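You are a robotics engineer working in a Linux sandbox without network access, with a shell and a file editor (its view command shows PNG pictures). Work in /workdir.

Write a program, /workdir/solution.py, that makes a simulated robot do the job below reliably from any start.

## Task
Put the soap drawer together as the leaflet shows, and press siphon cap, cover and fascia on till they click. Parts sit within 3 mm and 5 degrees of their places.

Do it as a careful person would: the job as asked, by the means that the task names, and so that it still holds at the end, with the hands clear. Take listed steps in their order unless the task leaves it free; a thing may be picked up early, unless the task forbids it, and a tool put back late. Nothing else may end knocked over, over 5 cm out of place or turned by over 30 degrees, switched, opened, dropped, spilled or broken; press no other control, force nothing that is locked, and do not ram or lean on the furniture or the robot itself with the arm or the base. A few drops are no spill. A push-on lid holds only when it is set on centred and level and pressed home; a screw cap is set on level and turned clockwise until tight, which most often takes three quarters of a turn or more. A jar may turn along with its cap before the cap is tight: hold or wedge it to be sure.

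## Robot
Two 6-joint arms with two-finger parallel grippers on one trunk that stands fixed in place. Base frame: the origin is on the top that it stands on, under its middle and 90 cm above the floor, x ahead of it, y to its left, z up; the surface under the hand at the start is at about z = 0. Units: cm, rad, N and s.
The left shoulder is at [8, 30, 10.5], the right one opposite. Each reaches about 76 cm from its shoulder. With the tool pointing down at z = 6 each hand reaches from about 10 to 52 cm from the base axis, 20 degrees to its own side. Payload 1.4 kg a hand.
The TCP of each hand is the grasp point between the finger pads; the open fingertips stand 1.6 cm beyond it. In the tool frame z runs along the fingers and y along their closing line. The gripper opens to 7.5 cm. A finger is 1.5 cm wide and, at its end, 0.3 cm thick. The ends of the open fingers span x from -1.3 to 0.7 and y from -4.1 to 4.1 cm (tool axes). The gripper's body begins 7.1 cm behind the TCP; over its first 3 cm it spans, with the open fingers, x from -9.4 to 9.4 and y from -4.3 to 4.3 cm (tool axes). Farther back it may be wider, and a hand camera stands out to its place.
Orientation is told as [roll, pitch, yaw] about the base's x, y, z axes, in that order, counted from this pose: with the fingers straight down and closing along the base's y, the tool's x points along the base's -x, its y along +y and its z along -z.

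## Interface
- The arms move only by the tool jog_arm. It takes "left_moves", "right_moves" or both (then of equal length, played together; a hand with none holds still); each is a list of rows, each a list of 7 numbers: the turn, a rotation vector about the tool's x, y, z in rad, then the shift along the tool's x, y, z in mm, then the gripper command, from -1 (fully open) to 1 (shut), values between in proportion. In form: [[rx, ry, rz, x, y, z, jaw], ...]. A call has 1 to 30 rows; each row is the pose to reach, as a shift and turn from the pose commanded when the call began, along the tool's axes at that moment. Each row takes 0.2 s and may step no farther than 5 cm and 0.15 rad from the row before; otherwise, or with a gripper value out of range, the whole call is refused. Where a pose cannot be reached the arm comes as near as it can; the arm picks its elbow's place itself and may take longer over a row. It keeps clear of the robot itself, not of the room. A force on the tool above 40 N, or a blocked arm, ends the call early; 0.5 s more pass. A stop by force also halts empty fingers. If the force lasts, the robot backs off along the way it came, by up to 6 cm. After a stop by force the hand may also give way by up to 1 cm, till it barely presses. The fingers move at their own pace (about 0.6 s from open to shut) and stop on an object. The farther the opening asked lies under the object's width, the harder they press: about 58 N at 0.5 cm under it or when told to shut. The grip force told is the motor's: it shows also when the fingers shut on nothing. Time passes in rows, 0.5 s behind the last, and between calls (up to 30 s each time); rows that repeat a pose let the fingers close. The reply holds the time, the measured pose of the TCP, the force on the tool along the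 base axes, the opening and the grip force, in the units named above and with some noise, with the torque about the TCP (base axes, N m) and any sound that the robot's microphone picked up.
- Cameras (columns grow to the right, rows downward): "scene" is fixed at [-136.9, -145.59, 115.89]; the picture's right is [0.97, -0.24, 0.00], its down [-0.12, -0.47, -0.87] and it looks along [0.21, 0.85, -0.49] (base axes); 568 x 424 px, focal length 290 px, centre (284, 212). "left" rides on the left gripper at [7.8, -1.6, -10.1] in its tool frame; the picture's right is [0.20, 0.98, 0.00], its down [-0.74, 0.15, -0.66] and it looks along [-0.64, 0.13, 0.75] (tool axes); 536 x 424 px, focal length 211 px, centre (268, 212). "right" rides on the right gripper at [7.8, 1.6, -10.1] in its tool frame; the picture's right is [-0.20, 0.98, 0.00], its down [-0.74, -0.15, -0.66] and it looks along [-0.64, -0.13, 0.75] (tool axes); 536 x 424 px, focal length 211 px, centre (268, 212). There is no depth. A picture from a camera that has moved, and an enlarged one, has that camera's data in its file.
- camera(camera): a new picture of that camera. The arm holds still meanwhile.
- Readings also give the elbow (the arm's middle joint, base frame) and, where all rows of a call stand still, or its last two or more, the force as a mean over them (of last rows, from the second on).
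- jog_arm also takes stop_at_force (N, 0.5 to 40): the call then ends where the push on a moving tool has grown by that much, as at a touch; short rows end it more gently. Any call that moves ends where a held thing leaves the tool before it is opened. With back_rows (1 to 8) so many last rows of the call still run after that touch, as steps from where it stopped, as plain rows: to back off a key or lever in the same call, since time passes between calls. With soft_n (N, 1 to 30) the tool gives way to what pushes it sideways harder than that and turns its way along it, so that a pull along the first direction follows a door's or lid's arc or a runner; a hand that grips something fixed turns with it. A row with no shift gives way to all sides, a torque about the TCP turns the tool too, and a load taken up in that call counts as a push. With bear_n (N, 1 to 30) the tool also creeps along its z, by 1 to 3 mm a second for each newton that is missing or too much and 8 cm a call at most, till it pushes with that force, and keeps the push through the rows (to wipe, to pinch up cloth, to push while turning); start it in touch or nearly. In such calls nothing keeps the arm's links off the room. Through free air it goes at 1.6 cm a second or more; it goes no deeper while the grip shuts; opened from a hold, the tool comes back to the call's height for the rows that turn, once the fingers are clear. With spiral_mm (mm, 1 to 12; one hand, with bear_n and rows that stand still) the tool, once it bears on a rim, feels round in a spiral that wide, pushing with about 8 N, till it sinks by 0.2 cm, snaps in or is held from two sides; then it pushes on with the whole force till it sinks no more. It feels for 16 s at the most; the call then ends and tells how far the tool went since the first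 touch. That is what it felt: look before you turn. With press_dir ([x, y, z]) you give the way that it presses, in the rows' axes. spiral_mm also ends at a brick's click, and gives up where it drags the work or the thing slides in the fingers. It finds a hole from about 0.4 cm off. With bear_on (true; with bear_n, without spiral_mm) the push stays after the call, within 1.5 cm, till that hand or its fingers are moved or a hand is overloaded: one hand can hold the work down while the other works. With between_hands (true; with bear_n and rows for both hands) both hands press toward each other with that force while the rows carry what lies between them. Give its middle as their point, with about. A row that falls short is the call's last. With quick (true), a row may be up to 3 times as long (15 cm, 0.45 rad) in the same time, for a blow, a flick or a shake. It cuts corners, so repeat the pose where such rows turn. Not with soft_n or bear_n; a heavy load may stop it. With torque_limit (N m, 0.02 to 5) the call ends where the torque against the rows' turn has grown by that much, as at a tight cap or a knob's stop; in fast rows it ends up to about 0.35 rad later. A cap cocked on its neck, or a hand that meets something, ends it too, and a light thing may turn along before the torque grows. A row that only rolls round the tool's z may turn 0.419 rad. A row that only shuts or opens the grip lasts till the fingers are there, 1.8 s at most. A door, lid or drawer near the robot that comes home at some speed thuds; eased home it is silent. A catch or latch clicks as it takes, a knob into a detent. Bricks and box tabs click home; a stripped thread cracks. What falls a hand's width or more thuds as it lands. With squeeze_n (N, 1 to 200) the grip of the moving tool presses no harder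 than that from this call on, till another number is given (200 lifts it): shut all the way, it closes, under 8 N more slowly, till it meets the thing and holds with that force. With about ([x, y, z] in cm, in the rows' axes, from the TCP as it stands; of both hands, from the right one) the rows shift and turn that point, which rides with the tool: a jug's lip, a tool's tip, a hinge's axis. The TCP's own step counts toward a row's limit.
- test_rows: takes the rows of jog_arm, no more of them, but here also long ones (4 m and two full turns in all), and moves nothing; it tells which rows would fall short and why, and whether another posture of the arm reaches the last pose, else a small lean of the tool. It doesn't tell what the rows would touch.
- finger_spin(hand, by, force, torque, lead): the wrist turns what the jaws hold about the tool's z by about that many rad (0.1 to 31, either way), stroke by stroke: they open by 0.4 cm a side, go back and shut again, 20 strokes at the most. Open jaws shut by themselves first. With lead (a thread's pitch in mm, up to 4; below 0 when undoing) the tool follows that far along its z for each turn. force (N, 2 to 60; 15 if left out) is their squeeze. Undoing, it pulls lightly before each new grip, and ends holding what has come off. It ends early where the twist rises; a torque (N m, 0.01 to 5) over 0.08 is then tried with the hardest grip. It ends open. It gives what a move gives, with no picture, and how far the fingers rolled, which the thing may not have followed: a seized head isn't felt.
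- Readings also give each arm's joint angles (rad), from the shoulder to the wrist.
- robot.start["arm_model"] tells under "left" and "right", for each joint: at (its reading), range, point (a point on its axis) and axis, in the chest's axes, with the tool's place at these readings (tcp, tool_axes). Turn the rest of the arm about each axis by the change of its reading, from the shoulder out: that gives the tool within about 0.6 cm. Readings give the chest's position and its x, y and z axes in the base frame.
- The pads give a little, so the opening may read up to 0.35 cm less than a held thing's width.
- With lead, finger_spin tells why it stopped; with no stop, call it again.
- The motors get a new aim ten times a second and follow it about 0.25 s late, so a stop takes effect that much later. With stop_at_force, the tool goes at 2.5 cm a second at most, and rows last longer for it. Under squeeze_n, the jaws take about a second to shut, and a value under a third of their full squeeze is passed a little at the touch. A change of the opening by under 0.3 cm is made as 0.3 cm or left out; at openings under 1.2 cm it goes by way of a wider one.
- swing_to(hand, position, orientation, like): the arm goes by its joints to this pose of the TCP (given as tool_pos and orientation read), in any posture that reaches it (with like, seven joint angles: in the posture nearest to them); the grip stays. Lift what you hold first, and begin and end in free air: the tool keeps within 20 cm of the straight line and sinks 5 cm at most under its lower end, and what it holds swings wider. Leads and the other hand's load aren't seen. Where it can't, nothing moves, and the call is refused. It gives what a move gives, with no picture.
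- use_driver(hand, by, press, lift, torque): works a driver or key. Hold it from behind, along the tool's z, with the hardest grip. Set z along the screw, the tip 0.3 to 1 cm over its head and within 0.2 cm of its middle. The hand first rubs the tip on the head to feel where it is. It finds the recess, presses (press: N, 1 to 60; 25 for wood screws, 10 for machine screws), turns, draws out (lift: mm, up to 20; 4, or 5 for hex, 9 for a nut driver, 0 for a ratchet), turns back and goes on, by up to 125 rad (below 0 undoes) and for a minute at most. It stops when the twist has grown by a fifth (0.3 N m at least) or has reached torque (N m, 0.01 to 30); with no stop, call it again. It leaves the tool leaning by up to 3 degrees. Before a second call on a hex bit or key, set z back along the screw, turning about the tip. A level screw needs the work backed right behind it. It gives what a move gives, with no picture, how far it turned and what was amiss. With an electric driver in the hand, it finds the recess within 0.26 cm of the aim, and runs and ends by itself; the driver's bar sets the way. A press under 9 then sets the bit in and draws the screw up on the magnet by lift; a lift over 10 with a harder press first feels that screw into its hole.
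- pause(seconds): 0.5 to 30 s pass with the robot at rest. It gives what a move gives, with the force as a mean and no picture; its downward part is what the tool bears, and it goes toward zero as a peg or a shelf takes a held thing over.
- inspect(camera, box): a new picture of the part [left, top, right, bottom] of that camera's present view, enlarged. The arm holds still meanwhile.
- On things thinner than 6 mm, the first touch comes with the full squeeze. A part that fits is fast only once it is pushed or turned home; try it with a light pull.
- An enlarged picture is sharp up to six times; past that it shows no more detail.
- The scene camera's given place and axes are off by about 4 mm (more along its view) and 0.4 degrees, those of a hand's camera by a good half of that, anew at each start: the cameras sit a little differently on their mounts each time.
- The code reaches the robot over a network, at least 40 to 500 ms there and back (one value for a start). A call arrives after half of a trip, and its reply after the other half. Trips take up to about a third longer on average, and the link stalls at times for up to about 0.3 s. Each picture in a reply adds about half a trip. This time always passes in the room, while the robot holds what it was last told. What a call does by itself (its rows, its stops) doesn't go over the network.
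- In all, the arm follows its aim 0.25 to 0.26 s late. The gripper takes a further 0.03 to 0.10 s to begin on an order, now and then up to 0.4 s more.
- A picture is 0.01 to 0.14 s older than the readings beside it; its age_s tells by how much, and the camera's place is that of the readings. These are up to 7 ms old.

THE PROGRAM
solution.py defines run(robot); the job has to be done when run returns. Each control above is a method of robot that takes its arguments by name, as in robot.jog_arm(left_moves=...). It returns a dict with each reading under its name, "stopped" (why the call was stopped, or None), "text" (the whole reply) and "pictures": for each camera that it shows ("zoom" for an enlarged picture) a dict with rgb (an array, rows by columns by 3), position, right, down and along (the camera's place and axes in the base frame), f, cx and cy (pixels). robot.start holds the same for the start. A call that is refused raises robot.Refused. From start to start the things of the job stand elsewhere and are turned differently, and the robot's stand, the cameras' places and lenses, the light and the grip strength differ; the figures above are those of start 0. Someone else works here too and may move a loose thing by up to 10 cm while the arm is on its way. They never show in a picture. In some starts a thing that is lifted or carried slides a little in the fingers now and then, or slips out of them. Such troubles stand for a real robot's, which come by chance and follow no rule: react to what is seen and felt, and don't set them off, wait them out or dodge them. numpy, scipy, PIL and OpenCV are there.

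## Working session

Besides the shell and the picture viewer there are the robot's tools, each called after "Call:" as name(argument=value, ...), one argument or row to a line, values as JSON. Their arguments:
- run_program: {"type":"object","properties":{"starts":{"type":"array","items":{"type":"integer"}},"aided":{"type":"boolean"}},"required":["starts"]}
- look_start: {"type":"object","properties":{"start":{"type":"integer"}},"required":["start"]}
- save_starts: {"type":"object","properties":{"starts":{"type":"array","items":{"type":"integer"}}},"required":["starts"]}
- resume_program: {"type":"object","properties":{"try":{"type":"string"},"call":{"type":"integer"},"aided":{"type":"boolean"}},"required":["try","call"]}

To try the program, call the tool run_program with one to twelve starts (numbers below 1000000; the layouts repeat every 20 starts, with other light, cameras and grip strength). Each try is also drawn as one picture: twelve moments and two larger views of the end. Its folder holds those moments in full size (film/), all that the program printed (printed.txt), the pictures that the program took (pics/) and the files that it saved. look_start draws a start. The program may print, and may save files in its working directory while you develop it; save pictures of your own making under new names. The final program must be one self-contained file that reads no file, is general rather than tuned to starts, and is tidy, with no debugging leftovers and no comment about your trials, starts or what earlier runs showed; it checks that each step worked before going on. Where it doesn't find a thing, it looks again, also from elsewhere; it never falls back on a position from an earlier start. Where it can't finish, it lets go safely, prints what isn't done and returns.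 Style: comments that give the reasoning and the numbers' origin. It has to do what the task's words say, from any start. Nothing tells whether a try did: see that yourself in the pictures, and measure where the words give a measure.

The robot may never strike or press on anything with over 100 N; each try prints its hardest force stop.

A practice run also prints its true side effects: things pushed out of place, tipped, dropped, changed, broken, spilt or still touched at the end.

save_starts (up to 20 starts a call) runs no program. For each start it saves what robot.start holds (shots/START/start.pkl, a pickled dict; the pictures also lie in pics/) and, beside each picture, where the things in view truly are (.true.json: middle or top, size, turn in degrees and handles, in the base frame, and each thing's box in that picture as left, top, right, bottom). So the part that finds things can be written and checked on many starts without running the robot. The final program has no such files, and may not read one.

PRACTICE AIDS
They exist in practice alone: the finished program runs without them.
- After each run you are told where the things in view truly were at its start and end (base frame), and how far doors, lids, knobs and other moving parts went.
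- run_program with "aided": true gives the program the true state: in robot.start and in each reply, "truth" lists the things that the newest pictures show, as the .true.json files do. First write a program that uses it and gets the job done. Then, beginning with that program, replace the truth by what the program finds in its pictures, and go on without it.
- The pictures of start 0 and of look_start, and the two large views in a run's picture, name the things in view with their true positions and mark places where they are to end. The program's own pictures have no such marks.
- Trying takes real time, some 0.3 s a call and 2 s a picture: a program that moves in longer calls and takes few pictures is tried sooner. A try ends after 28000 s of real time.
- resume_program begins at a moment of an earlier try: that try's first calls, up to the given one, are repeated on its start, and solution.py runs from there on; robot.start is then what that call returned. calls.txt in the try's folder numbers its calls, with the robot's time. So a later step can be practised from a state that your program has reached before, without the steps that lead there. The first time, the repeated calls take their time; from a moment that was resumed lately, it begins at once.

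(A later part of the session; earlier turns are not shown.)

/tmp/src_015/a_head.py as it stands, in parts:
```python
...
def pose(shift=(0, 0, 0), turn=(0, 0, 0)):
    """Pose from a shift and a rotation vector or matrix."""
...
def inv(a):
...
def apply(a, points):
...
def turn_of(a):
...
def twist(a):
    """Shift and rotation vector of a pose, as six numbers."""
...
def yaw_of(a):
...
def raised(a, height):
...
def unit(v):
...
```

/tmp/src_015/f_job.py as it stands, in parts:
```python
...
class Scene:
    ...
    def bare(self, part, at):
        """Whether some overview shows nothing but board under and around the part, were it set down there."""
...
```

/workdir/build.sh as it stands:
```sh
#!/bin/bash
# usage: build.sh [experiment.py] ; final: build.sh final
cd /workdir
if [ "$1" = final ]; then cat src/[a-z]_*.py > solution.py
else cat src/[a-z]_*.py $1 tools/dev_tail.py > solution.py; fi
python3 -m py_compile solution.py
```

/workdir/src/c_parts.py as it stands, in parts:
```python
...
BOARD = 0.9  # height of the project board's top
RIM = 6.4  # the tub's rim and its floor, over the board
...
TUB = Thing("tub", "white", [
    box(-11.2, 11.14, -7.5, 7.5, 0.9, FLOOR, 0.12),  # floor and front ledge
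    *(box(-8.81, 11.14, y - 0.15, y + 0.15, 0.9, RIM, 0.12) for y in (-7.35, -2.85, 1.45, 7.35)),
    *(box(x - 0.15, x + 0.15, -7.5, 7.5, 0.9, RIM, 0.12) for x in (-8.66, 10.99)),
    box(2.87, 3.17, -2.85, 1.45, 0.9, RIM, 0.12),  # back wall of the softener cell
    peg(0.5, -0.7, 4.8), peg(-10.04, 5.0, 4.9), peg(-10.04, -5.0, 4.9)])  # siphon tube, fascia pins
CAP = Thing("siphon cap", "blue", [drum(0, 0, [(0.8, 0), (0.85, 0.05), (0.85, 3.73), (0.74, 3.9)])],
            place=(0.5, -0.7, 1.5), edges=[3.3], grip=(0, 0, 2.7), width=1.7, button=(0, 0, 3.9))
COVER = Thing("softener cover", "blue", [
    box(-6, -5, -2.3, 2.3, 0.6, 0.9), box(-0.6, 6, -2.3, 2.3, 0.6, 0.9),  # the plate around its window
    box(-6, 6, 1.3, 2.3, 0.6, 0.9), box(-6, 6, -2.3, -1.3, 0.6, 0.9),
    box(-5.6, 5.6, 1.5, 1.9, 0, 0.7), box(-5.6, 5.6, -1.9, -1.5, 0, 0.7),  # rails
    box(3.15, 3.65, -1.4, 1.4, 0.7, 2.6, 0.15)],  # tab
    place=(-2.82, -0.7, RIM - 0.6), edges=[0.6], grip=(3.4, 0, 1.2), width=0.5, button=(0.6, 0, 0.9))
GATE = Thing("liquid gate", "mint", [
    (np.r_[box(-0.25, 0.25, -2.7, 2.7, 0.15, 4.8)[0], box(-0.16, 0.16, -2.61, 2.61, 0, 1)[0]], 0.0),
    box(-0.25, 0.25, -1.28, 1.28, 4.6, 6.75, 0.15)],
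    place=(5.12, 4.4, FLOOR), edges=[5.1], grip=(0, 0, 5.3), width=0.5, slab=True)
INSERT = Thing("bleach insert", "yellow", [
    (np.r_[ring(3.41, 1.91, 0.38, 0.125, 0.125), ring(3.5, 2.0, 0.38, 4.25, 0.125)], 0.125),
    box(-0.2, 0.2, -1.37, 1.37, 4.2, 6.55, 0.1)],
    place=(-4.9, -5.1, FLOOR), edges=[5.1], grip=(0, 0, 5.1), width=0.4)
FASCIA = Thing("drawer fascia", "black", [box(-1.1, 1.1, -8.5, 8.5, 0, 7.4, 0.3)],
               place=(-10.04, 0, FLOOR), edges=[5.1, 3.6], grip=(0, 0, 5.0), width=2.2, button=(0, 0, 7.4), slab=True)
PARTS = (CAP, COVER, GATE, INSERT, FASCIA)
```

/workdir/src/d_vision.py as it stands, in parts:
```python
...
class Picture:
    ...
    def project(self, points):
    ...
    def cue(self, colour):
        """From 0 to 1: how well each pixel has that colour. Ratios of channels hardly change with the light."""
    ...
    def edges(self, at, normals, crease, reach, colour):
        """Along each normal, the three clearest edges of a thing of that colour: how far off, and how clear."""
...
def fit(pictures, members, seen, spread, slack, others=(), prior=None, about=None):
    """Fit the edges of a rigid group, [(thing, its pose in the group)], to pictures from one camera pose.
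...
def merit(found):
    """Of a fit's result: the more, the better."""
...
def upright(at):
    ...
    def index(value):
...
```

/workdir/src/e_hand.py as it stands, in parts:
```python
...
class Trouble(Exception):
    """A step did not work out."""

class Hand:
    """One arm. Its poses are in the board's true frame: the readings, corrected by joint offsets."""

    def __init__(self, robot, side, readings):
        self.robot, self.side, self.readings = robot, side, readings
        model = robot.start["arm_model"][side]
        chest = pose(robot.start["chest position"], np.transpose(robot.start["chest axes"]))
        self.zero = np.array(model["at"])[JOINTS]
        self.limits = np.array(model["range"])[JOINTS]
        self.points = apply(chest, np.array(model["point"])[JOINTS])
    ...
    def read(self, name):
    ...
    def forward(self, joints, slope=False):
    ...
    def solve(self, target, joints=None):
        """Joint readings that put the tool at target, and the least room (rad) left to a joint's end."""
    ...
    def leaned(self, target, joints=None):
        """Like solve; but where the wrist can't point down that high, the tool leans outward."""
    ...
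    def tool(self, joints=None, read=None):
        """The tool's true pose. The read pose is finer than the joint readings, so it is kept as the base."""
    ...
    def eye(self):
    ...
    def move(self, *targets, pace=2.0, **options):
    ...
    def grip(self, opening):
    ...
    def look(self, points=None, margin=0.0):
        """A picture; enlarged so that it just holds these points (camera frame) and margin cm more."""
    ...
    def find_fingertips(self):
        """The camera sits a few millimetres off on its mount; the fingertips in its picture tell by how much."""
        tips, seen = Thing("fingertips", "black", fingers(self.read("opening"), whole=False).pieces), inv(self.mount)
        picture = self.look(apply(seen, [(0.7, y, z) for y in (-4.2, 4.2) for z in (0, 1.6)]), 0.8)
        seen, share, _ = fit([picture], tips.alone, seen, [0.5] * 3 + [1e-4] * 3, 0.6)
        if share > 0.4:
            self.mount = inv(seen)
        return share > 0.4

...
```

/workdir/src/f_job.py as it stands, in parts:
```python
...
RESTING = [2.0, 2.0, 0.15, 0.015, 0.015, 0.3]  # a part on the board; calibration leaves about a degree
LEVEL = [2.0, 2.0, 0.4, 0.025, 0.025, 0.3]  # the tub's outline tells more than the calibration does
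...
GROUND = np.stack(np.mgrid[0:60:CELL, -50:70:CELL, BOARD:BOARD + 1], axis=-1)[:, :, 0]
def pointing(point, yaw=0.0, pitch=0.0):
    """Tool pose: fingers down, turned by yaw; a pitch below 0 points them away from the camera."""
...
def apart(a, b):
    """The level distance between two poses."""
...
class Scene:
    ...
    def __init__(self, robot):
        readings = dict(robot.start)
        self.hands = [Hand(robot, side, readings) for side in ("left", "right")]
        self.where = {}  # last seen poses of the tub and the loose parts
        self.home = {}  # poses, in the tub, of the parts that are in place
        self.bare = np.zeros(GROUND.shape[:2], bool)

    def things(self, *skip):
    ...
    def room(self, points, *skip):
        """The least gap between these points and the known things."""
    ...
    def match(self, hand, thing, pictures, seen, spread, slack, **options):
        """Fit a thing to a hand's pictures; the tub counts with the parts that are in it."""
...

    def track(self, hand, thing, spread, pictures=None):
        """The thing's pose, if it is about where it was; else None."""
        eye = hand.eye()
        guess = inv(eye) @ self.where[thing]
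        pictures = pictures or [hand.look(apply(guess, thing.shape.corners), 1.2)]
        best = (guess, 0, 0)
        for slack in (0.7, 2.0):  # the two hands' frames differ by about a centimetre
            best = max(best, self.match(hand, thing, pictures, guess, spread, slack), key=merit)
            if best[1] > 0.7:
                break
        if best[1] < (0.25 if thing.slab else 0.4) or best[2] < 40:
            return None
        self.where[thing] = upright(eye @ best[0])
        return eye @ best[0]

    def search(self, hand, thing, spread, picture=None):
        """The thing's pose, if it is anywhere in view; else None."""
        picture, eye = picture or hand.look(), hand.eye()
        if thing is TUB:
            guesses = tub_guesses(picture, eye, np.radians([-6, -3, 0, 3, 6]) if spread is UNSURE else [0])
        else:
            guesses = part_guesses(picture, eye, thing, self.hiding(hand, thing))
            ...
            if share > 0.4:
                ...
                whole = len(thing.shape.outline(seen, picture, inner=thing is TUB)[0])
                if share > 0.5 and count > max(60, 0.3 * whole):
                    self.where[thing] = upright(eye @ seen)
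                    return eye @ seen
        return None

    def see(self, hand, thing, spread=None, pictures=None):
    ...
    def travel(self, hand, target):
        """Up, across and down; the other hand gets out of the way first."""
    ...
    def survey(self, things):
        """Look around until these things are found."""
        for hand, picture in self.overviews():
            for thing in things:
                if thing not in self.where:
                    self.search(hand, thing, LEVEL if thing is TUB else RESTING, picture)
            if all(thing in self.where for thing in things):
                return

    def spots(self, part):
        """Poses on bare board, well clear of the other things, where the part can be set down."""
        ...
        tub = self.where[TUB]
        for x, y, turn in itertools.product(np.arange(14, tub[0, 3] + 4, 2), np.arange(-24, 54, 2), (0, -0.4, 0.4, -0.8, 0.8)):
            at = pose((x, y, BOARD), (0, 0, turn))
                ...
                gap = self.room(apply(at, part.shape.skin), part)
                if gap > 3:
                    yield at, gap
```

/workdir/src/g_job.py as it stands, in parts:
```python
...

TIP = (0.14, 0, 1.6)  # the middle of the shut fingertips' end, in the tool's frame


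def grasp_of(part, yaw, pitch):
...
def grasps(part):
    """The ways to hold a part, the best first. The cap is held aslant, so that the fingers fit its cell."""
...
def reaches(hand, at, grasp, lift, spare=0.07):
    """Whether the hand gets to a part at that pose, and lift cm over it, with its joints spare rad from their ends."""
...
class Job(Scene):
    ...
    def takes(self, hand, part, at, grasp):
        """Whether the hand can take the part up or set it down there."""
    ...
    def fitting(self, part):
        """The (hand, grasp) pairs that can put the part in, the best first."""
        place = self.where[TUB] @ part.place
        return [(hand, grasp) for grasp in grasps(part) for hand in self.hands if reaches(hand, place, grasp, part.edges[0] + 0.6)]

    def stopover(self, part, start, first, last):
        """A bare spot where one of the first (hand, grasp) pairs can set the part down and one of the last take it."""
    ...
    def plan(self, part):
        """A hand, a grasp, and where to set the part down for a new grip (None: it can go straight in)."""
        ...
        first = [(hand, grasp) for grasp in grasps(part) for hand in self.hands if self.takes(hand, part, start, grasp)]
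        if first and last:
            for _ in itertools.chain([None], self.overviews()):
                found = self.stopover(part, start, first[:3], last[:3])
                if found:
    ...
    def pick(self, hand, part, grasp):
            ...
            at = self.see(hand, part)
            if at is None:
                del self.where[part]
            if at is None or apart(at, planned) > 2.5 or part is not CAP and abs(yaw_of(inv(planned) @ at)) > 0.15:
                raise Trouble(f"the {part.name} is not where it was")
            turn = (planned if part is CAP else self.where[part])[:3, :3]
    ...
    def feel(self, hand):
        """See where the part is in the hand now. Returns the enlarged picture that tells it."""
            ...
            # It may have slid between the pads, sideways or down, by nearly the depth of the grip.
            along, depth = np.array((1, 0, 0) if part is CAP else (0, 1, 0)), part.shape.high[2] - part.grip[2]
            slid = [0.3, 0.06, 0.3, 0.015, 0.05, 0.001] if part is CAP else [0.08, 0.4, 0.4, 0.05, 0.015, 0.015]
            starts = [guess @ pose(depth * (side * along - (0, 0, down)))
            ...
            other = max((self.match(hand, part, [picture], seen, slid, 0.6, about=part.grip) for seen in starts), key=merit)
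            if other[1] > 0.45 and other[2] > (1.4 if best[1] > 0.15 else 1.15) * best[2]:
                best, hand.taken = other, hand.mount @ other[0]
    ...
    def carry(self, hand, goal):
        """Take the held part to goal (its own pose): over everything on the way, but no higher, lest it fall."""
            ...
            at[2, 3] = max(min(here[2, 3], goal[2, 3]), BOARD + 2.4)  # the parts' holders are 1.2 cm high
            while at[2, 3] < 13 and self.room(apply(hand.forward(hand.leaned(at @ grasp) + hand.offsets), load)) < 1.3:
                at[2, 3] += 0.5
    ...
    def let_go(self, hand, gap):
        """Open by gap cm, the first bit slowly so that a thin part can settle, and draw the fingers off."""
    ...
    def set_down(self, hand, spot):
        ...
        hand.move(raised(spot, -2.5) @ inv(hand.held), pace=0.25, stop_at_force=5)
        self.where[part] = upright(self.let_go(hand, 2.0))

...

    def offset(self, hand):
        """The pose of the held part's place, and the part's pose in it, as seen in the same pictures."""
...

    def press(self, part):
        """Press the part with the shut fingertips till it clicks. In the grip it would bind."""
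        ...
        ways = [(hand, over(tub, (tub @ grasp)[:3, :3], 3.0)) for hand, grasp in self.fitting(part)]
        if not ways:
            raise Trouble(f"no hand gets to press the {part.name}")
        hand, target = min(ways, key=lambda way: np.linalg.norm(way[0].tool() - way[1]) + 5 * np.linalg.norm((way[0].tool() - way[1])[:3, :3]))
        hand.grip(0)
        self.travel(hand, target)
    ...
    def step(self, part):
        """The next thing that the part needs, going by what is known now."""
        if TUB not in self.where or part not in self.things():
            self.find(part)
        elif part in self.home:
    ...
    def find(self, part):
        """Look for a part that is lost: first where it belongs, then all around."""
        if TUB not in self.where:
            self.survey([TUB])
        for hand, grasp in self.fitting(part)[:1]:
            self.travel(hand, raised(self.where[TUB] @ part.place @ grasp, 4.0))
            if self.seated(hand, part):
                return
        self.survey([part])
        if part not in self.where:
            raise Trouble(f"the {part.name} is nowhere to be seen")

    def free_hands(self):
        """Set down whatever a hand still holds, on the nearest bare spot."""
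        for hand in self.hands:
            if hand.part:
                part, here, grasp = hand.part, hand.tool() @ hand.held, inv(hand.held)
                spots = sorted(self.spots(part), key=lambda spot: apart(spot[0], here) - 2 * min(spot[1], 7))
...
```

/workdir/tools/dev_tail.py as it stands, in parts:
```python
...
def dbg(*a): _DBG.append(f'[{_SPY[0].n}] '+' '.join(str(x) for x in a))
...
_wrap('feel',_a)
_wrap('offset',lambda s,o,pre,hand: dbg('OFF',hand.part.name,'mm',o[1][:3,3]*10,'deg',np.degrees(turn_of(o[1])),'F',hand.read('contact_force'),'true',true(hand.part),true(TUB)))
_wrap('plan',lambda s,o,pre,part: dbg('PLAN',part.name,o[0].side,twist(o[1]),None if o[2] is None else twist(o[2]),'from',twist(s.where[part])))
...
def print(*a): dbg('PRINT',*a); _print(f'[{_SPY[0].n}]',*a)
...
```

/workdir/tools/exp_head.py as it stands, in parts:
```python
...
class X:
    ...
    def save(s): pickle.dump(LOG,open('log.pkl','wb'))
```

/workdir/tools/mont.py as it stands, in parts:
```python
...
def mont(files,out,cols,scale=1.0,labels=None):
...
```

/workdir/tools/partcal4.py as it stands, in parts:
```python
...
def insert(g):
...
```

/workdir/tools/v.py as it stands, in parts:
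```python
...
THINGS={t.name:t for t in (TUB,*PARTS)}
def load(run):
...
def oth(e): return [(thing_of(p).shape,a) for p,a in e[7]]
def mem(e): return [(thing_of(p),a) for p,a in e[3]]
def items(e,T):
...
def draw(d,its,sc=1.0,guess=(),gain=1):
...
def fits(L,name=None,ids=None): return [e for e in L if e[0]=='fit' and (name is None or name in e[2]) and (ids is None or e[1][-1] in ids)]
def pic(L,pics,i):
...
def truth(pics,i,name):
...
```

View /workdir/view/a.png

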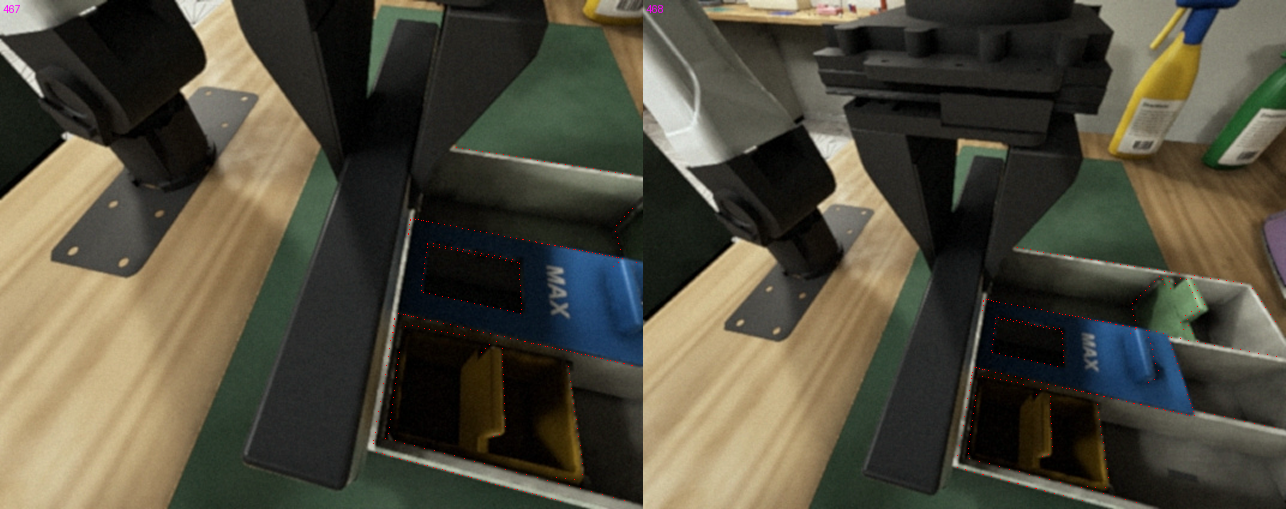

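```bash
cd /workdir && cat > tools/tubshare.py <<'E'
import sys; sys.path.insert(0,'/workdir/tools')
from v import *
import os
from multiprocessing import Pool
def one(run):
    start,L,pics=load(run); out=[]; rng=np.random.default_rng(1)
    es=[e for e in fits(L,'tub') if e[6]==0.7 and e[5][0]==2.0]
    es=sorted(es,key=lambda e:e[9][1]); es=es[:6]+es[6::12]
    for e in es:
        P=[pic(L,pics,i) for i in e[1]]
        r=fit(P,mem(e),e[4],e[5],0.7,oth(e))
        a=rng.uniform(0,2*np.pi) if rng.random()<0.5 else rng.integers(4)*np.pi/2+rng.normal()*0.03; d=rng.uniform(1.5,9)
        g=r[0]@pose((d*np.cos(a),d*np.sin(a),0),(0,0,rng.normal()*0.02))
        w=max((fit(P,mem(e),g,e[5],s,oth(e)) for s in(0.7,2.0)),key=merit)
        out.append((run,e[1][-1],len(e[3]),r[1],r[2],w[1],w[2],np.linalg.norm((inv(r[0])@w[0])[:3,3]),np.linalg.norm((inv(g)@w[0])[:3,3]),np.linalg.norm((inv(e[4])@r[0])[:3,3])))
    return out
if __name__=='__main__':
    runs=[r for r in sorted(os.listdir('/workdir/runs')) if r.startswith(sys.argv[1])]
    with Pool(2) as P: R=sum(P.map(one,runs),[])
    print('right low'); [print('  ',r[0],r[1],r[2],round(r[3],2),r[4],round(r[9],2)) for r in sorted(R,key=lambda r:r[3])[:30:2]]
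    W=[r for r in R if r[7]>0.5]
    print(len(W),'wrong high'); [print('  ',r[0],r[1],r[2],'right',round(r[3],2),r[4],'wrong',round(r[5],2),r[6],'off',round(r[7],1),'moved',round(r[8],2)) for r in sorted(W,key=lambda r:-r[5])[:12]]
E
time python3 tools/tubshare.py 016
```

```text
right low
   016_start4 60 1 0.08 85 0.29
   016_start11 66 1 0.1 117 0.37
   016_start7 397 5 0.33 510 0.12
   016_start7 583 5 0.33 524 0.12
   016_start7 816 5 0.35 531 0.14
   016_start9 585 5 0.39 529 0.27
   016_start9 468 5 0.41 503 0.1
   016_start0 345 5 0.42 498 0.07
   016_start9 463 5 0.47 519 0.1
   016_start10 514 5 0.5 587 0.07
   016_start2 336 5 0.54 570 0.18
   016_start4 152 2 0.55 333 0.18
   016_start3 157 2 0.57 197 0.09
   016_start15 153 2 0.58 207 0.07
   016_start10 166 2 0.59 332 0.25
143 wrong high
   016_start1 321 5 right 0.68 592 wrong 0.47 265 off 4.7 moved 1.61
   016_start4 152 2 right 0.55 333 wrong 0.46 187 off 6.1 moved 0.56
   016_start15 260 4 right 0.75 480 wrong 0.42 97 off 4.3 moved 1.55
   016_start2 301 5 right 0.82 636 wrong 0.41 323 off 8.1 moved 4.45
   016_start1 330 5 right 0.65 562 wrong 0.4 268 off 4.4 moved 0.9
   016_start10 87 1 right 0.9 184 wrong 0.4 92 off 4.3 moved 1.97
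   016_start15 255 4 right 0.73 529 wrong 0.38 123 off 4.3 moved 1.41
   016_start10 520 6 right 0.69 659 wrong 0.38 232 off 6.2 moved 1.35
   016_start10 518 6 right 0.67 652 wrong 0.36 250 off 6.2 moved 0.64
   016_start5 365 6 right 0.91 643 wrong 0.36 236 off 4.9 moved 0.65
   016_start9 210 3 right 0.9 482 wrong 0.35 404 off 6.6 moved 0.54
   016_start3 188 3 right 0.88 718 wrong 0.35 331 off 3.4 moved 2.48
real	0m44.330s
user	1m26.368s
sys	0m0.239s
```

```bash
cd /workdir && cat > /tmp/t3.py <<'E'
import sys; sys.path.insert(0,'/workdir/tools')
from v import *
import time
start,L,pics=load('016_start11')
class R: pass
R.start=start
job=Job(R)
for e in L:
    if e[0]=='eye':
        h=job.hands[pics[e[1]]['cam']=='right']; h.offsets=e[4]; h.mount=e[3]
for th in THINGS.values():
    tr=[truth(pics,i,th.name) for i in pics if i>100 and truth(pics,i,th.name)][0]
    job.where[th]=pose((*tr[0][:2],BOARD),(0,0,np.radians(tr[1]))); print(th.name,tr)
del job.where[CAP]; job.home[CAP]=CAP.place
for e in L:
    if e[0]=='eye' and 30<e[1]<142 and pics[e[1]]['f']<220 and e[2][2,3]>24:
        p=pic(L,pics,e[1]); points=apply(inv(e[2]),GROUND)
        green = cv2.remap(p.cue("green"), np.float32(p.project(points)), None, cv2.INTER_LINEAR) > 0.3
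        job.bare |= cv2.erode(np.uint8(green & (np.linalg.norm(points, axis=2) < 45)),cv2.getStructuringElement(cv2.MORPH_ELLIPSE, (11, 11))) > 0
Image.fromarray(np.uint8(job.bare[::-1,::-1]*255)).resize((800,400)).save('/workdir/view/a.png')
part=COVER; st=job.where[part]
last=job.fitting(part); first=[(hand, grasp) for grasp in grasps(part) for hand in job.hands if job.takes(hand, part, st, grasp)]
nm=lambda l:[(h.side,[k for k,x in enumerate(grasps(part)) if x is g][0]) for h,g in l]
print('last',nm(last)); print('first',nm(first))
sp=list(job.spots(part)); print(len(sp),[twist(a)[[0,1,5]].round(1).tolist() for a,_ in sp][:60])
E
python3 /tmp/t3.py
```

```text
tub ([35.4, 7.3, 4.1], 1.0, 0)
siphon cap ([35.9, 6.6, 4.6], 0.0, 0)
softener cover ([34.5, -22.5, 2.2], 0.0, 0)
liquid gate ([30.5, 36.0, 4.3], 0.0, 0)
bleach insert ([36.5, -15.0, 4.2], 0.0, 0)
drawer fascia ([36.5, 47.5, 4.6], 0.0, 0)
last [('left', 0), ('left', 2), ('left', 6), ('right', 7), ('left', 9), ('left', 10), ('right', 11), ('left', 13)]
first [('right', 0), ('right', 1), ('right', 2), ('right', 3), ('right', 4), ('right', 5)]
75 [[26.0, -20.0, -0.8], [26.0, -18.0, -0.8], [26.0, -12.0, 0.8], [26.0, -10.0, 0.8], [26.0, -8.0, 0.0], [26.0, -6.0, 0.0], [28.0, -24.0, 0.0], [28.0, -22.0, -0.4], [28.0, -20.0, -0.8], [28.0, -10.0, 0.8], [28.0, -8.0, 0.4], [28.0, -6.0, 0.0], [28.0, 22.0, 0.0], [28.0, 24.0, 0.0], [28.0, 24.0, -0.4], [28.0, 24.0, 0.4], [28.0, 24.0, -0.8], [28.0, 24.0, 0.8], [28.0, 26.0, 0.0], [28.0, 26.0, -0.4], [28.0, 26.0, -0.8], [30.0, -24.0, 0.0], [30.0, -22.0, -0.4], [30.0, -8.0, 0.4], [30.0, -6.0, 0.0], [30.0, 22.0, 0.0], [30.0, 24.0, 0.0], [30.0, 24.0, -0.4], [30.0, 24.0, 0.4], [30.0, 24.0, -0.8], [30.0, 24.0, 0.8], [30.0, 26.0, 0.0], [30.0, 26.0, -0.4], [30.0, 26.0, 0.4], [32.0, -24.0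, 0.0], [32.0, -6.0, 0.0], [32.0, 22.0, 0.0], [32.0, 24.0, 0.0], [32.0, 24.0, -0.4], [32.0, 24.0, 0.4], [32.0, 24.0, -0.8], [32.0, 24.0, 0.8], [32.0, 26.0, 0.0], [32.0, 26.0, 0.4], [34.0, -24.0, 0.0], [34.0, -6.0, 0.0], [34.0, 22.0, 0.0], [34.0, 24.0, 0.0], [34.0, 24.0, -0.4], [34.0, 24.0, 0.4], [34.0, 24.0, -0.8], [34.0, 24.0, 0.8], [34.0, 26.0, 0.0], [34.0, 26.0, 0.4], [34.0, 26.0, 0.8], [36.0, -24.0, 0.0], [36.0, -6.0, 0.0], [36.0, 22.0, 0.0], [36.0, 24.0, 0.0], [36.0, 24.0, -0.4]]
```

View /workdir/view/a.png

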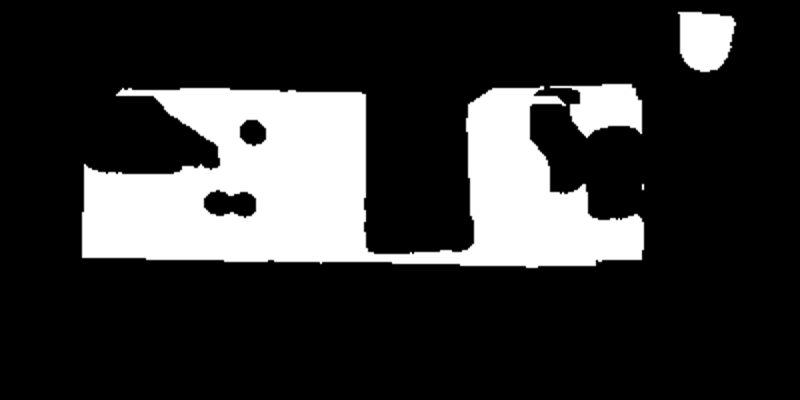

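```bash
cd /workdir && cp -r src /tmp/src_016 && python3 - <<'E'
s=open('/workdir/src/g_job.py').read()
s=s.replace("found = self.stopover(part, start, first[:3], last[:3])","found = self.stopover(part, start, first, last)")
open('/workdir/src/g_job.py','w').write(s)
E
cat > tools/plantest.py <<'E'
import sys; sys.path.insert(0,'/workdir/tools')
from v import *
import time
from multiprocessing import Pool
start,L,pics=load('016_start11')
class R: pass
R.start=start
REL={CAP:(6.2,17),GATE:(-3.8,20),FASCIA:(2.2,31.5),INSERT:(2.2,-31),COVER:(0.2,-38.5)}
def one(seed):
    rng=np.random.default_rng(seed); job=Job(R); job.overviews=lambda:iter(())
    for h in job.hands: h.offsets=np.radians(rng.normal(size=6)*[0,1,1,2.5,1.5,1.5])
    t0=np.array([rng.uniform(28.5,34.3),rng.uniform(11,17)])
    for p,r in REL.items(): job.where[p]=pose((*(t0+r+rng.normal(size=2)*0.5),BOARD))
    job.where[TUB]=pose((*t0,BOARD))
    G=GROUND[...,:2]-t0
    job.bare=(np.abs(G)<(12.5,42)).all(2)
    for c in ((6.2,17),(-3.8,17.5),(-3.8,20),(-3.8,22.5)): job.bare&=np.linalg.norm(G-c,axis=2)>2.5
    mv=[TUB,TUB,TUB,COVER,INSERT,FASCIA][seed%6]
    for _ in range(100):
        a=rng.uniform(0,2*np.pi); d=rng.uniform(4,10)
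        at=pose((d*np.cos(a),d*np.sin(a),0))@job.where[mv]@pose(turn=(0,0,rng.normal()*0.03))
        if job.room(apply(at,mv.shape.skin),mv)>1 and (np.abs(apply(at,mv.shape.corners)[:,:2]-t0)<(16,45)).all(): job.where[mv]=at; break
    out=[]
    for part in PARTS:
        for k in range(3):
            t=time.time()
            try: h,g,spot=job.plan(part)
            except Trouble: out.append((part.name,'FAIL',len(job.fitting(part)),time.time()-t)); break
            if spot is None: out.append((part.name,k,round(g[2,2],2),time.time()-t)); break
            job.where[part]=spot
        del job.where[part]; job.home[part]=part.place
    return seed,mv.name,t0.round(1),twist(job.where[TUB])[:2].round(1),out
if __name__=='__main__':
    with Pool(2) as P: res=P.map(one,range(int(sys.argv[1])))
    for r in res:
        f=[o[:3] for o in r[4] if o[1]=='FAIL']
        if f: print(r[:4],f)
    print('fails',sum(any(o[1]=='FAIL' for o in r[4]) for r in res),'of',len(res),'max time',max(o[3] for r in res for o in r[4]))
    for p in PARTS: print(p.name,'stopovers',np.mean([o[1]==1 for r in res for o in r[4] if o[0]==p.name]))
E
time python3 tools/plantest.py 120
```

```text
(25, 'tub', array([30.6, 15.7]), array([33.7, 23.4])) [('liquid gate', 'FAIL', 0), ('drawer fascia', 'FAIL', 0)]
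(83, 'drawer fascia', array([32.5, 13.4]), array([32.5, 13.4])) [('liquid gate', 'FAIL', 8)]
(116, 'tub', array([34. , 16.6]), array([37.4, 18.9])) [('liquid gate', 'FAIL', 0)]
fails 3 of 120 max time 0.31386709213256836
siphon cap stopovers 0.0
softener cover stopovers 0.8916666666666667
liquid gate stopovers 0.025
bleach insert stopovers 0.7416666666666667
drawer fascia stopovers 0.25833333333333336
real	1m26.993s
user	2m45.606s
sys	0m0.523s
```

```bash
cd /workdir && grep -h " CAL " runs/01[56]*/dbg.txt | sed -E 's/.*CAL [a-z]+ \[([^]]*)\].*/\1/' | python3 -c "
import sys,numpy as np
a=np.loadtxt(sys.stdin); np.set_printoptions(precision=1,suppress=True); print(a.mean(0),a.std(0),a.min(0),a.max(0))"
cat > /tmp/t3.py <<'E'
import sys; sys.path.insert(0,'/workdir/tools')
from v import *
start,L,pics=load('016_start11')
class R: pass
R.start=start
job=Job(R); h=job.hands[0]
for z in (10,12,14,16,18):
    print(z,[round(float(h.solve(pointing((8+r,30,z)))[0][3]),2) for r in (12,16,20,24,28,32,36,40,44,48)])
E
python3 /tmp/t3.py
```

```text
[ 0.   0.3 -0.2 -0.   0.2 -0.2] [0.  0.8 0.8 2.  1.4 1.9] [ 0.  -1.2 -1.3 -4.6 -2.5 -3.6] [0.  1.6 1.7 2.4 3.  3.5]
10 [1.28, 1.23, 1.22, 1.22, 1.26, 1.32, 1.41, 1.58, 1.7, 1.66]
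12 [1.36, 1.31, 1.3, 1.3, 1.34, 1.4, 1.5, 1.73, 1.73, 1.69]
14 [1.43, 1.39, 1.38, 1.38, 1.42, 1.48, 1.59, 1.78, 1.76, 1.72]
16 [1.51, 1.47, 1.46, 1.46, 1.5, 1.57, 1.71, 1.83, 1.79, 1.75]
18 [1.59, 1.55, 1.54, 1.55, 1.59, 1.67, 1.87, 1.86, 1.82, 1.78]
```

```bash
cd /workdir && python3 - <<'E'
import re
def sub(path,old,new):
    s=open(path).read(); assert s.count(old)==1,(path,old[:50],s.count(old)); open(path,'w').write(s.replace(old,new))
F='/workdir/src/f_job.py'; G='/workdir/src/g_job.py'; H='/workdir/src/e_hand.py'; C='/workdir/src/c_parts.py'
# --- scene
sub(F,"""        self.bare = np.zeros""","""        self.lost = set(PARTS)  # what has to be looked for
        self.bare = np.zeros""")
sub(F,"""        if best[1] < (0.25 if thing.slab else 0.4) or best[2] < 40:
            return None
        self.where[thing] = upright(eye @ best[0])
        return eye @ best[0]
""","""        # Deep shade can hide two edges in three; a fit that is one lane of the tub off can meet nearly half.
        if best[1] < (0.25 if apart(eye @ best[0], self.where[thing]) < 0.4 else 0.55) or best[2] < 40:
            return None
        return self.note(thing, eye @ best[0])
""")
sub(F,"""            if share > 0.4:
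                picture = hand.look(apply(seen, thing.shape.corners), 0.8)""","""            least = 0.3 if thing in self.where and apart(eye @ seen, self.where[thing]) < 1.5 else 0.55
            if share > least - 0.1:
                picture = hand.look(apply(seen, thing.shape.corners), 0.8)""")
sub(F,"""                if share > 0.5 and count > max(60, 0.3 * whole):
                    self.where[thing] = upright(eye @ seen)
                    return eye @ seen
        return None
""","""                if share > least and count > max(60, 0.3 * whole):
                    return self.note(thing, eye @ seen)
        self.lost.add(thing)
        return None
""")
sub(F,"""    def track(self, hand, thing, spread, pictures=None):""","""    def note(self, thing, at):
        self.where[thing] = upright(at)
        self.lost.discard(thing)
        return at

    def track(self, hand, thing, spread, pictures=None):""")
sub(F,"""                if thing not in self.where:
                    self.search(hand, thing, LEVEL if thing is TUB else RESTING, picture)
            if all(thing in self.where for thing in things):
                return
""","""                if thing in self.lost:
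                    self.search(hand, thing, LEVEL if thing is TUB else RESTING, picture)
            if self.lost.isdisjoint(things):
                return
""")
sub(F,"(0, -0.4, 0.4, -0.8, 0.8)):","(0, -0.4, 0.4, -0.8, 0.8)):")
sub(F,"if gap > 3:","if gap > 2.2:")
# --- job
sub(G,"""        return [(hand, grasp) for grasp in grasps(part) for hand in self.hands if reaches(hand, place, grasp, part.edges[0] + 0.6)]
""","""        for lift in (0.6, -2.0):  # failing all else, the part enters with the lean that the wrist has up there
            ways = [(hand, grasp) for grasp in grasps(part) for hand in self.hands if reaches(hand, place, grasp, part.edges[0] + lift)]
            if ways:
                return ways
        raise Trouble(f"no hand gets to the {part.name}'s place")
""")
sub(G,"        if first and last:\n","        if first:\n")
sub(G,"""            if at is None:
                del self.where[part]
            if at is None or""","""            if at is None or""")
sub(G,"""        del self.where[part]
        hand.move(raised(hand.tool(), 2.4), pace=0.7)""","""        del self.where[part]
        self.lost.add(part)  # until it is seen again after the hand has let go of it
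        hand.move(raised(hand.tool(), 2.4), pace=0.7)""")
sub(G,"""            along, depth = np.array((1, 0, 0) if part is CAP else (0, 1, 0)), part.shape.high[2] - part.grip[2]
            slid = [0.3, 0.06, 0.3, 0.015, 0.05, 0.001] if part is CAP else [0.08, 0.4, 0.4, 0.05, 0.015, 0.015]""",
"""            along, depth = np.array((1, 0, 0) if part is CAP else (0, 1, 0)), min(part.shape.high[2] - part.grip[2], 2.6)
            slid = [0.3, 0.06, 0.3, 0.015, 0.03, 0.001] if part is CAP else [0.08, 0.4, 0.4, 0.03, 0.015, 0.015]""")
sub(G,"if other[1] > 0.45 and other[2] > (1.4 if best[1] > 0.15 else 1.15) * best[2]:","if other[1] > 0.55 and merit(other) > 1.4 * merit(best):")
sub(G,"hand.offsets), load)) < 1.3:","hand.offsets), load)) < CLEAR:")
sub(G,"TIP = (0.14, 0, 1.6)  # the middle of the shut fingertips' end, in the tool's frame\n","TIP = (0.14, 0, 1.6)  # the middle of the shut fingertips' end, in the tool's frame\nCLEAR = 2.6  # kept around a carried part: it may slide down in the fingers by 2 cm, and the arm sags\n")
sub(G,"        self.where[part] = upright(self.let_go(hand, 2.0))","        self.note(part, self.let_go(hand, 2.0))")
s=open(G).read()
a=s.index("    def offset(self, hand):"); b=s.index("    def press(self, part):")
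s=s[:a]+'''    def offset(self, hand, within=np.inf):
        """The pose of the held part's place, and the part's pose in it, as seen in the same pictures."""
        tub = self.see(hand, TUB, pictures=[self.feel(hand), hand.look()])
        part = hand.tool() @ hand.held
        if tub is None or apart(tub @ hand.part.place, part) > within:
            raise Moved("the tub is not where it was")
        return tub @ hand.part.place, inv(tub @ hand.part.place) @ part

    def approach(self, hand):
        """Bring the held part over its place; returns the place's pose."""
        part, near = hand.part, False
        place = self.where[TUB] @ part.place
        for _ in range(5):
            if not reaches(hand, place, inv(hand.held), part.edges[0] - 2.0, spare=0.02):
                raise Trouble(f"the {part.name} needs a new grip to reach its place")
            if near:
                return place
            self.carry(hand, raised(place, RIM + CLEAR - part.place[2, 3]))
            place, off = self.offset(hand)
            near = np.linalg.norm(off[:2, 3]) < 2.5 and abs(yaw_of(off)) < 0.15
        raise Trouble(f"the {part.name} does not get to its place")

    def lower(self, hand, place, aim):
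        """Guide the held part down into its place, aim cm beside it; returns how high it comes to rest."""
        part = hand.part

        def steer(height, square=False, **options):
            """Small turns only make the wrist stick and slip, so the part is squared only when it is askew."""
            now = hand.tool() @ hand.held
            goal = place @ pose((*aim, height))
            if square or np.linalg.norm(turn_of(inv(goal) @ now)) > 0.025:
                now = hand.forward(hand.leaned(goal @ inv(hand.held)) + hand.offsets) @ hand.held
            return hand.move(pose(goal[:3, 3], now[:3, :3]) @ inv(hand.held), pace=0.3, **options)

        for height in (1.4, 0.9):
            steer(part.edges[0] + height, square=True)
            place, off = self.offset(hand, 3)
        for edge in part.edges:
            for _ in range(5):
                steer(edge + 0.4)
                place, off = self.offset(hand, 3)
                if np.linalg.norm(off[:2, 3] - aim) < 0.08:
                    break
            # The joints stick and slip by a millimetre or two in a long move, so the edge is passed in short ones.
            for depth in (-0.1, 0.15, 0.4):
                steer(edge - depth)
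            place, off = self.offset(hand, 3)
            if off[2, 3] > edge - 0.1:
                break
        for _ in range(8):
            before = off[2, 3]
            stopped = steer(before - 1.8, stop_at_force=8)["stopped"]
            place, off = self.offset(hand, 3)
            if before - off[2, 3] < 0.2 or stopped and off[2, 3] < 0.45:
                break
        return off[2, 3]

    def regain(self, hand):
        """Lift the held part clear and look for the tub, which may have been moved to where the hand hides it."""
        hand.move(raised(hand.tool(), max(BOARD + RIM + 3 - (hand.tool() @ hand.held)[2, 3], 0)), pace=0.5)
        here, back = hand.tool() @ hand.held, -unit(hand.eye()[:3, 2] * (1, 1, 0))
        for turn in (0, 1.3, -1.3):
            self.carry(hand, pose(8 * apply(pose(turn=(0, 0, turn)), back)) @ here)
            if self.search(hand, TUB, LEVEL) is not None:
                return
        raise Trouble("the tub is not to be seen")

    def install(self, hand):
        """Put the held part in. One that rests on an edge is lifted and tried again a little to the side."""
        part, snaps = hand.part, hand.snaps
        for aim in ((0, 0), (0, 0), (-0.15, 0), (0.15, 0), (0, 0.15), (0, -0.15)):
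            try:
                height = self.lower(hand, self.approach(hand), aim)
            except Moved:
                self.regain(hand)
                continue
            if height < max(0.55, part.edges[-1] - 1.5) or part.button and hand.snaps > snaps:
                break
            hand.move(raised(hand.tool(), max(part.edges[0] + 1.8 - height, 0)), pace=0.5)
        else:
            raise Trouble(f"the {part.name} does not go in")
        self.let_go(hand, 0.6 if part is CAP else 1.5)
        if hand.snaps > snaps:
            self.clicked.add(part)
        if not self.seated(hand, part):
            raise Trouble(f"the {part.name} is not seen in its place")

    def seated(self, hand, part):
        """Whether the hand sees the part in its place; if so, it counts as part of the tub from now on."""
        self.where[part] = self.where[TUB] @ part.place  # there it would hide some of the tub
        tub = self.see(hand, TUB)
        del self.where[part]
        if tub is None:
            return False
        guess = inv(hand.eye()) @ tub @ part.place
        picture = hand.look(apply(guess, part.shape.corners), 1.0)
        spread = [0.15, 0.15, 0.3, 0.03, 0.03, 0.03]
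        seen, share, _ = max((self.match(hand, part, [picture], guess @ pose((0, 0, up)), spread, 0.6) for up in (0, 0.7, 1.4)), key=merit)
        off = inv(guess) @ seen
        if share < 0.3 or np.linalg.norm(off[:2, 3]) > 0.6 or off[2, 3] > (2.0 if part.button else 0.6):
            return False
        self.home[part] = part.place @ pose((*off[:2, 3], 0), (0, 0, yaw_of(off)))
        self.lost.discard(part)
        return True

'''+s[b:]
open(G,'w').write(s)
sub(G,"""        if not ways:
            raise Trouble(f"no hand gets to press the {part.name}")
        hand, target = min(ways, key=lambda way: np.linalg.norm(way[0].tool() - way[1]) + 5 * np.linalg.norm((way[0].tool() - way[1])[:3, :3]))
""","""        hand, target = min(ways, key=lambda way: np.linalg.norm(twist(inv(way[0].tool()) @ way[1]) * np.repeat([1, 8], 3)))
""")
sub(G,"""        if TUB not in self.where or part not in self.things():
            self.find(part)""","""        if TUB in self.lost:
            self.survey([TUB])
        elif part in self.lost:
            self.find(part)""")
sub(G,"""        if TUB not in self.where:
            self.survey([TUB])
        for hand, grasp in self.fitting(part)[:1]:
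            self.travel(hand, raised(self.where[TUB] @ part.place @ grasp, 4.0))
            if self.seated(hand, part):
                return
        self.survey([part])
        if part not in self.where:
            raise""","""        if part not in self.where:
            hand, grasp = self.fitting(part)[0]
            self.travel(hand, raised(self.where[TUB] @ part.place @ grasp, 4.0))
            if self.seated(hand, part):
                return
        self.survey([part])
        if part in self.lost:
            raise""")
sub(H,'''class Hand:
''','''class Moved(Trouble):
    """The tub is no longer where it was seen."""


class Hand:
''')
sub(C,"grip=(0, 0, 5.0), width=2.2","grip=(0, 0, 4.0), width=2.2")
E
cat > /tmp/t4.py <<'E'
import sys; sys.path.insert(0,'/workdir/tools')
from v import *
import os
ims=[]
for run in sorted(os.listdir('/workdir/runs')):
    if not run.startswith('016'): continue
    start,L,pics=load(run); o=[]
    for e in fits(L,'fingertips'):
        r=fit([pic(L,pics,e[1][0])],mem(e),e[4],e[5],e[6]); o.append(f"{e[9][1]:.2f}->{r[1]:.2f} {(10*twist(inv(e[4])@r[0])[:3]).round(1)}")
        if run in('016_start0','016_start3') and len(o)<3: ims.append(draw(pics[e[1][0]],items(e,r[0]),1.0,gain=1.5))
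    print(run,' | '.join(o))
mont(ims,'/workdir/view/a.png',2,1.0,list(range(4)))
E
python3 /tmp/t4.py
```

```text
016_start0 0.36->0.56 [ 1.1  1.8 -2.6] | 0.28->0.48 [ 1.2  1.8 -2.5] | 0.43->0.55 [ 0.4  1.  -0.9]
016_start1 0.24->0.35 [0.5 0.3 1.4] | 0.39->0.48 [0.4 0.3 1.1] | 0.43->0.57 [-1.  -1.4  0.3]
016_start10 0.51->0.59 [-2.8 -0.9  2.9] | 0.41->0.58 [-0.9 -0.5 -1.2]
016_start11 0.45->0.57 [-1.6  2.1 -4.6] | 0.50->0.59 [-3.9  1.5 -2.6]
016_start12 0.42->0.46 [-1.7 -1.3  3.6] | 0.48->0.54 [-2.6 -1.  -3.4]
016_start15 0.41->0.56 [ 0.2  0.9 -2.2] | 0.57->0.57 [-2.9 -0.6 -2.5]
016_start2 0.49->0.54 [-1.8  2.4  1.8] | 0.49->0.59 [ 0.3  3.2 -4.6]
016_start3 0.15->0.17 [-2.8 -0.  -0.1] | 0.43->0.56 [-2.5  0.   0.1] | 0.42->0.64 [-2.6  0.4 -3. ]
016_start4 0.31->0.37 [-2.8  1.  -0.7] | 0.56->0.59 [-2.7  1.1 -0.8] | 0.58->0.61 [-0.7  1.7 -6.2]
016_start5 0.46->0.63 [-3.4 -3.7 -1.3] | 0.46->0.56 [-2.5 -1.6 -1.6]
016_start7 0.37->0.44 [ 1.3  0.  -3.3] | 0.52->0.56 [ 1.4  0.1 -3.2] | 0.53->0.57 [-0.4  1.9 -2.7]
016_start9 0.37->0.44 [-0.5  0.1 -4.3] | 0.53->0.58 [-0.5  0.2 -4.4] | 0.40->0.57 [ 1.2 -1.  -2.7] | 0.58->0.59 [ 1.2 -1.  -2.9]
```

View /workdir/view/a.png

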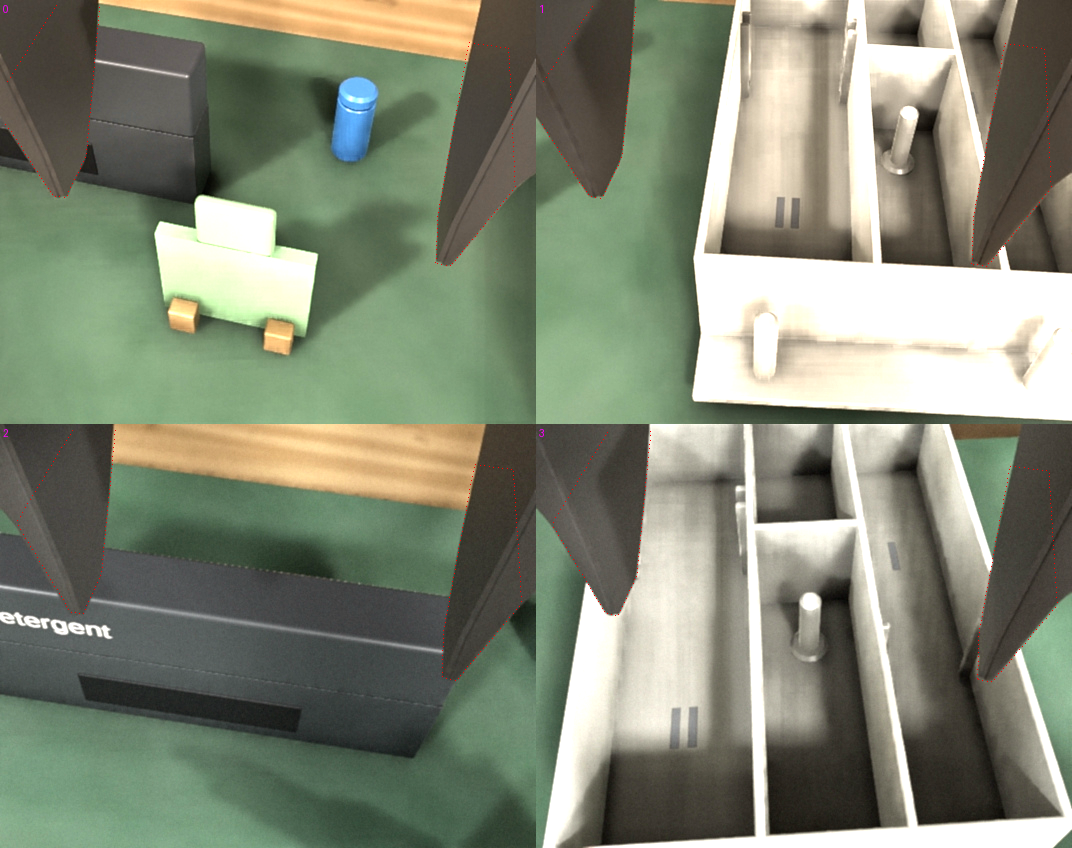

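```bash
cd /workdir && sed -i 's/        if share > 0.4:\n            self.mount/XX/' src/e_hand.py && python3 - <<'E'
p='/workdir/src/e_hand.py'; s=open(p).read()
s=s.replace("""        if share > 0.4:
            self.mount = inv(seen)
        return share > 0.4""","""        if share > 0.35:  # a third of this outline is where the shape is cut off, and can't be met
            self.mount = inv(seen)
        return share > 0.35""")
open(p,'w').write(s)
p='/workdir/tools/dev_tail.py'; s=open(p).read()
s=s.replace("lambda s,o,pre,hand: dbg('OFF'","lambda s,o,pre,hand,*a: dbg('OFF'")
open(p,'w').write(s)
E
./build.sh && echo ok
```

```text
ok
```

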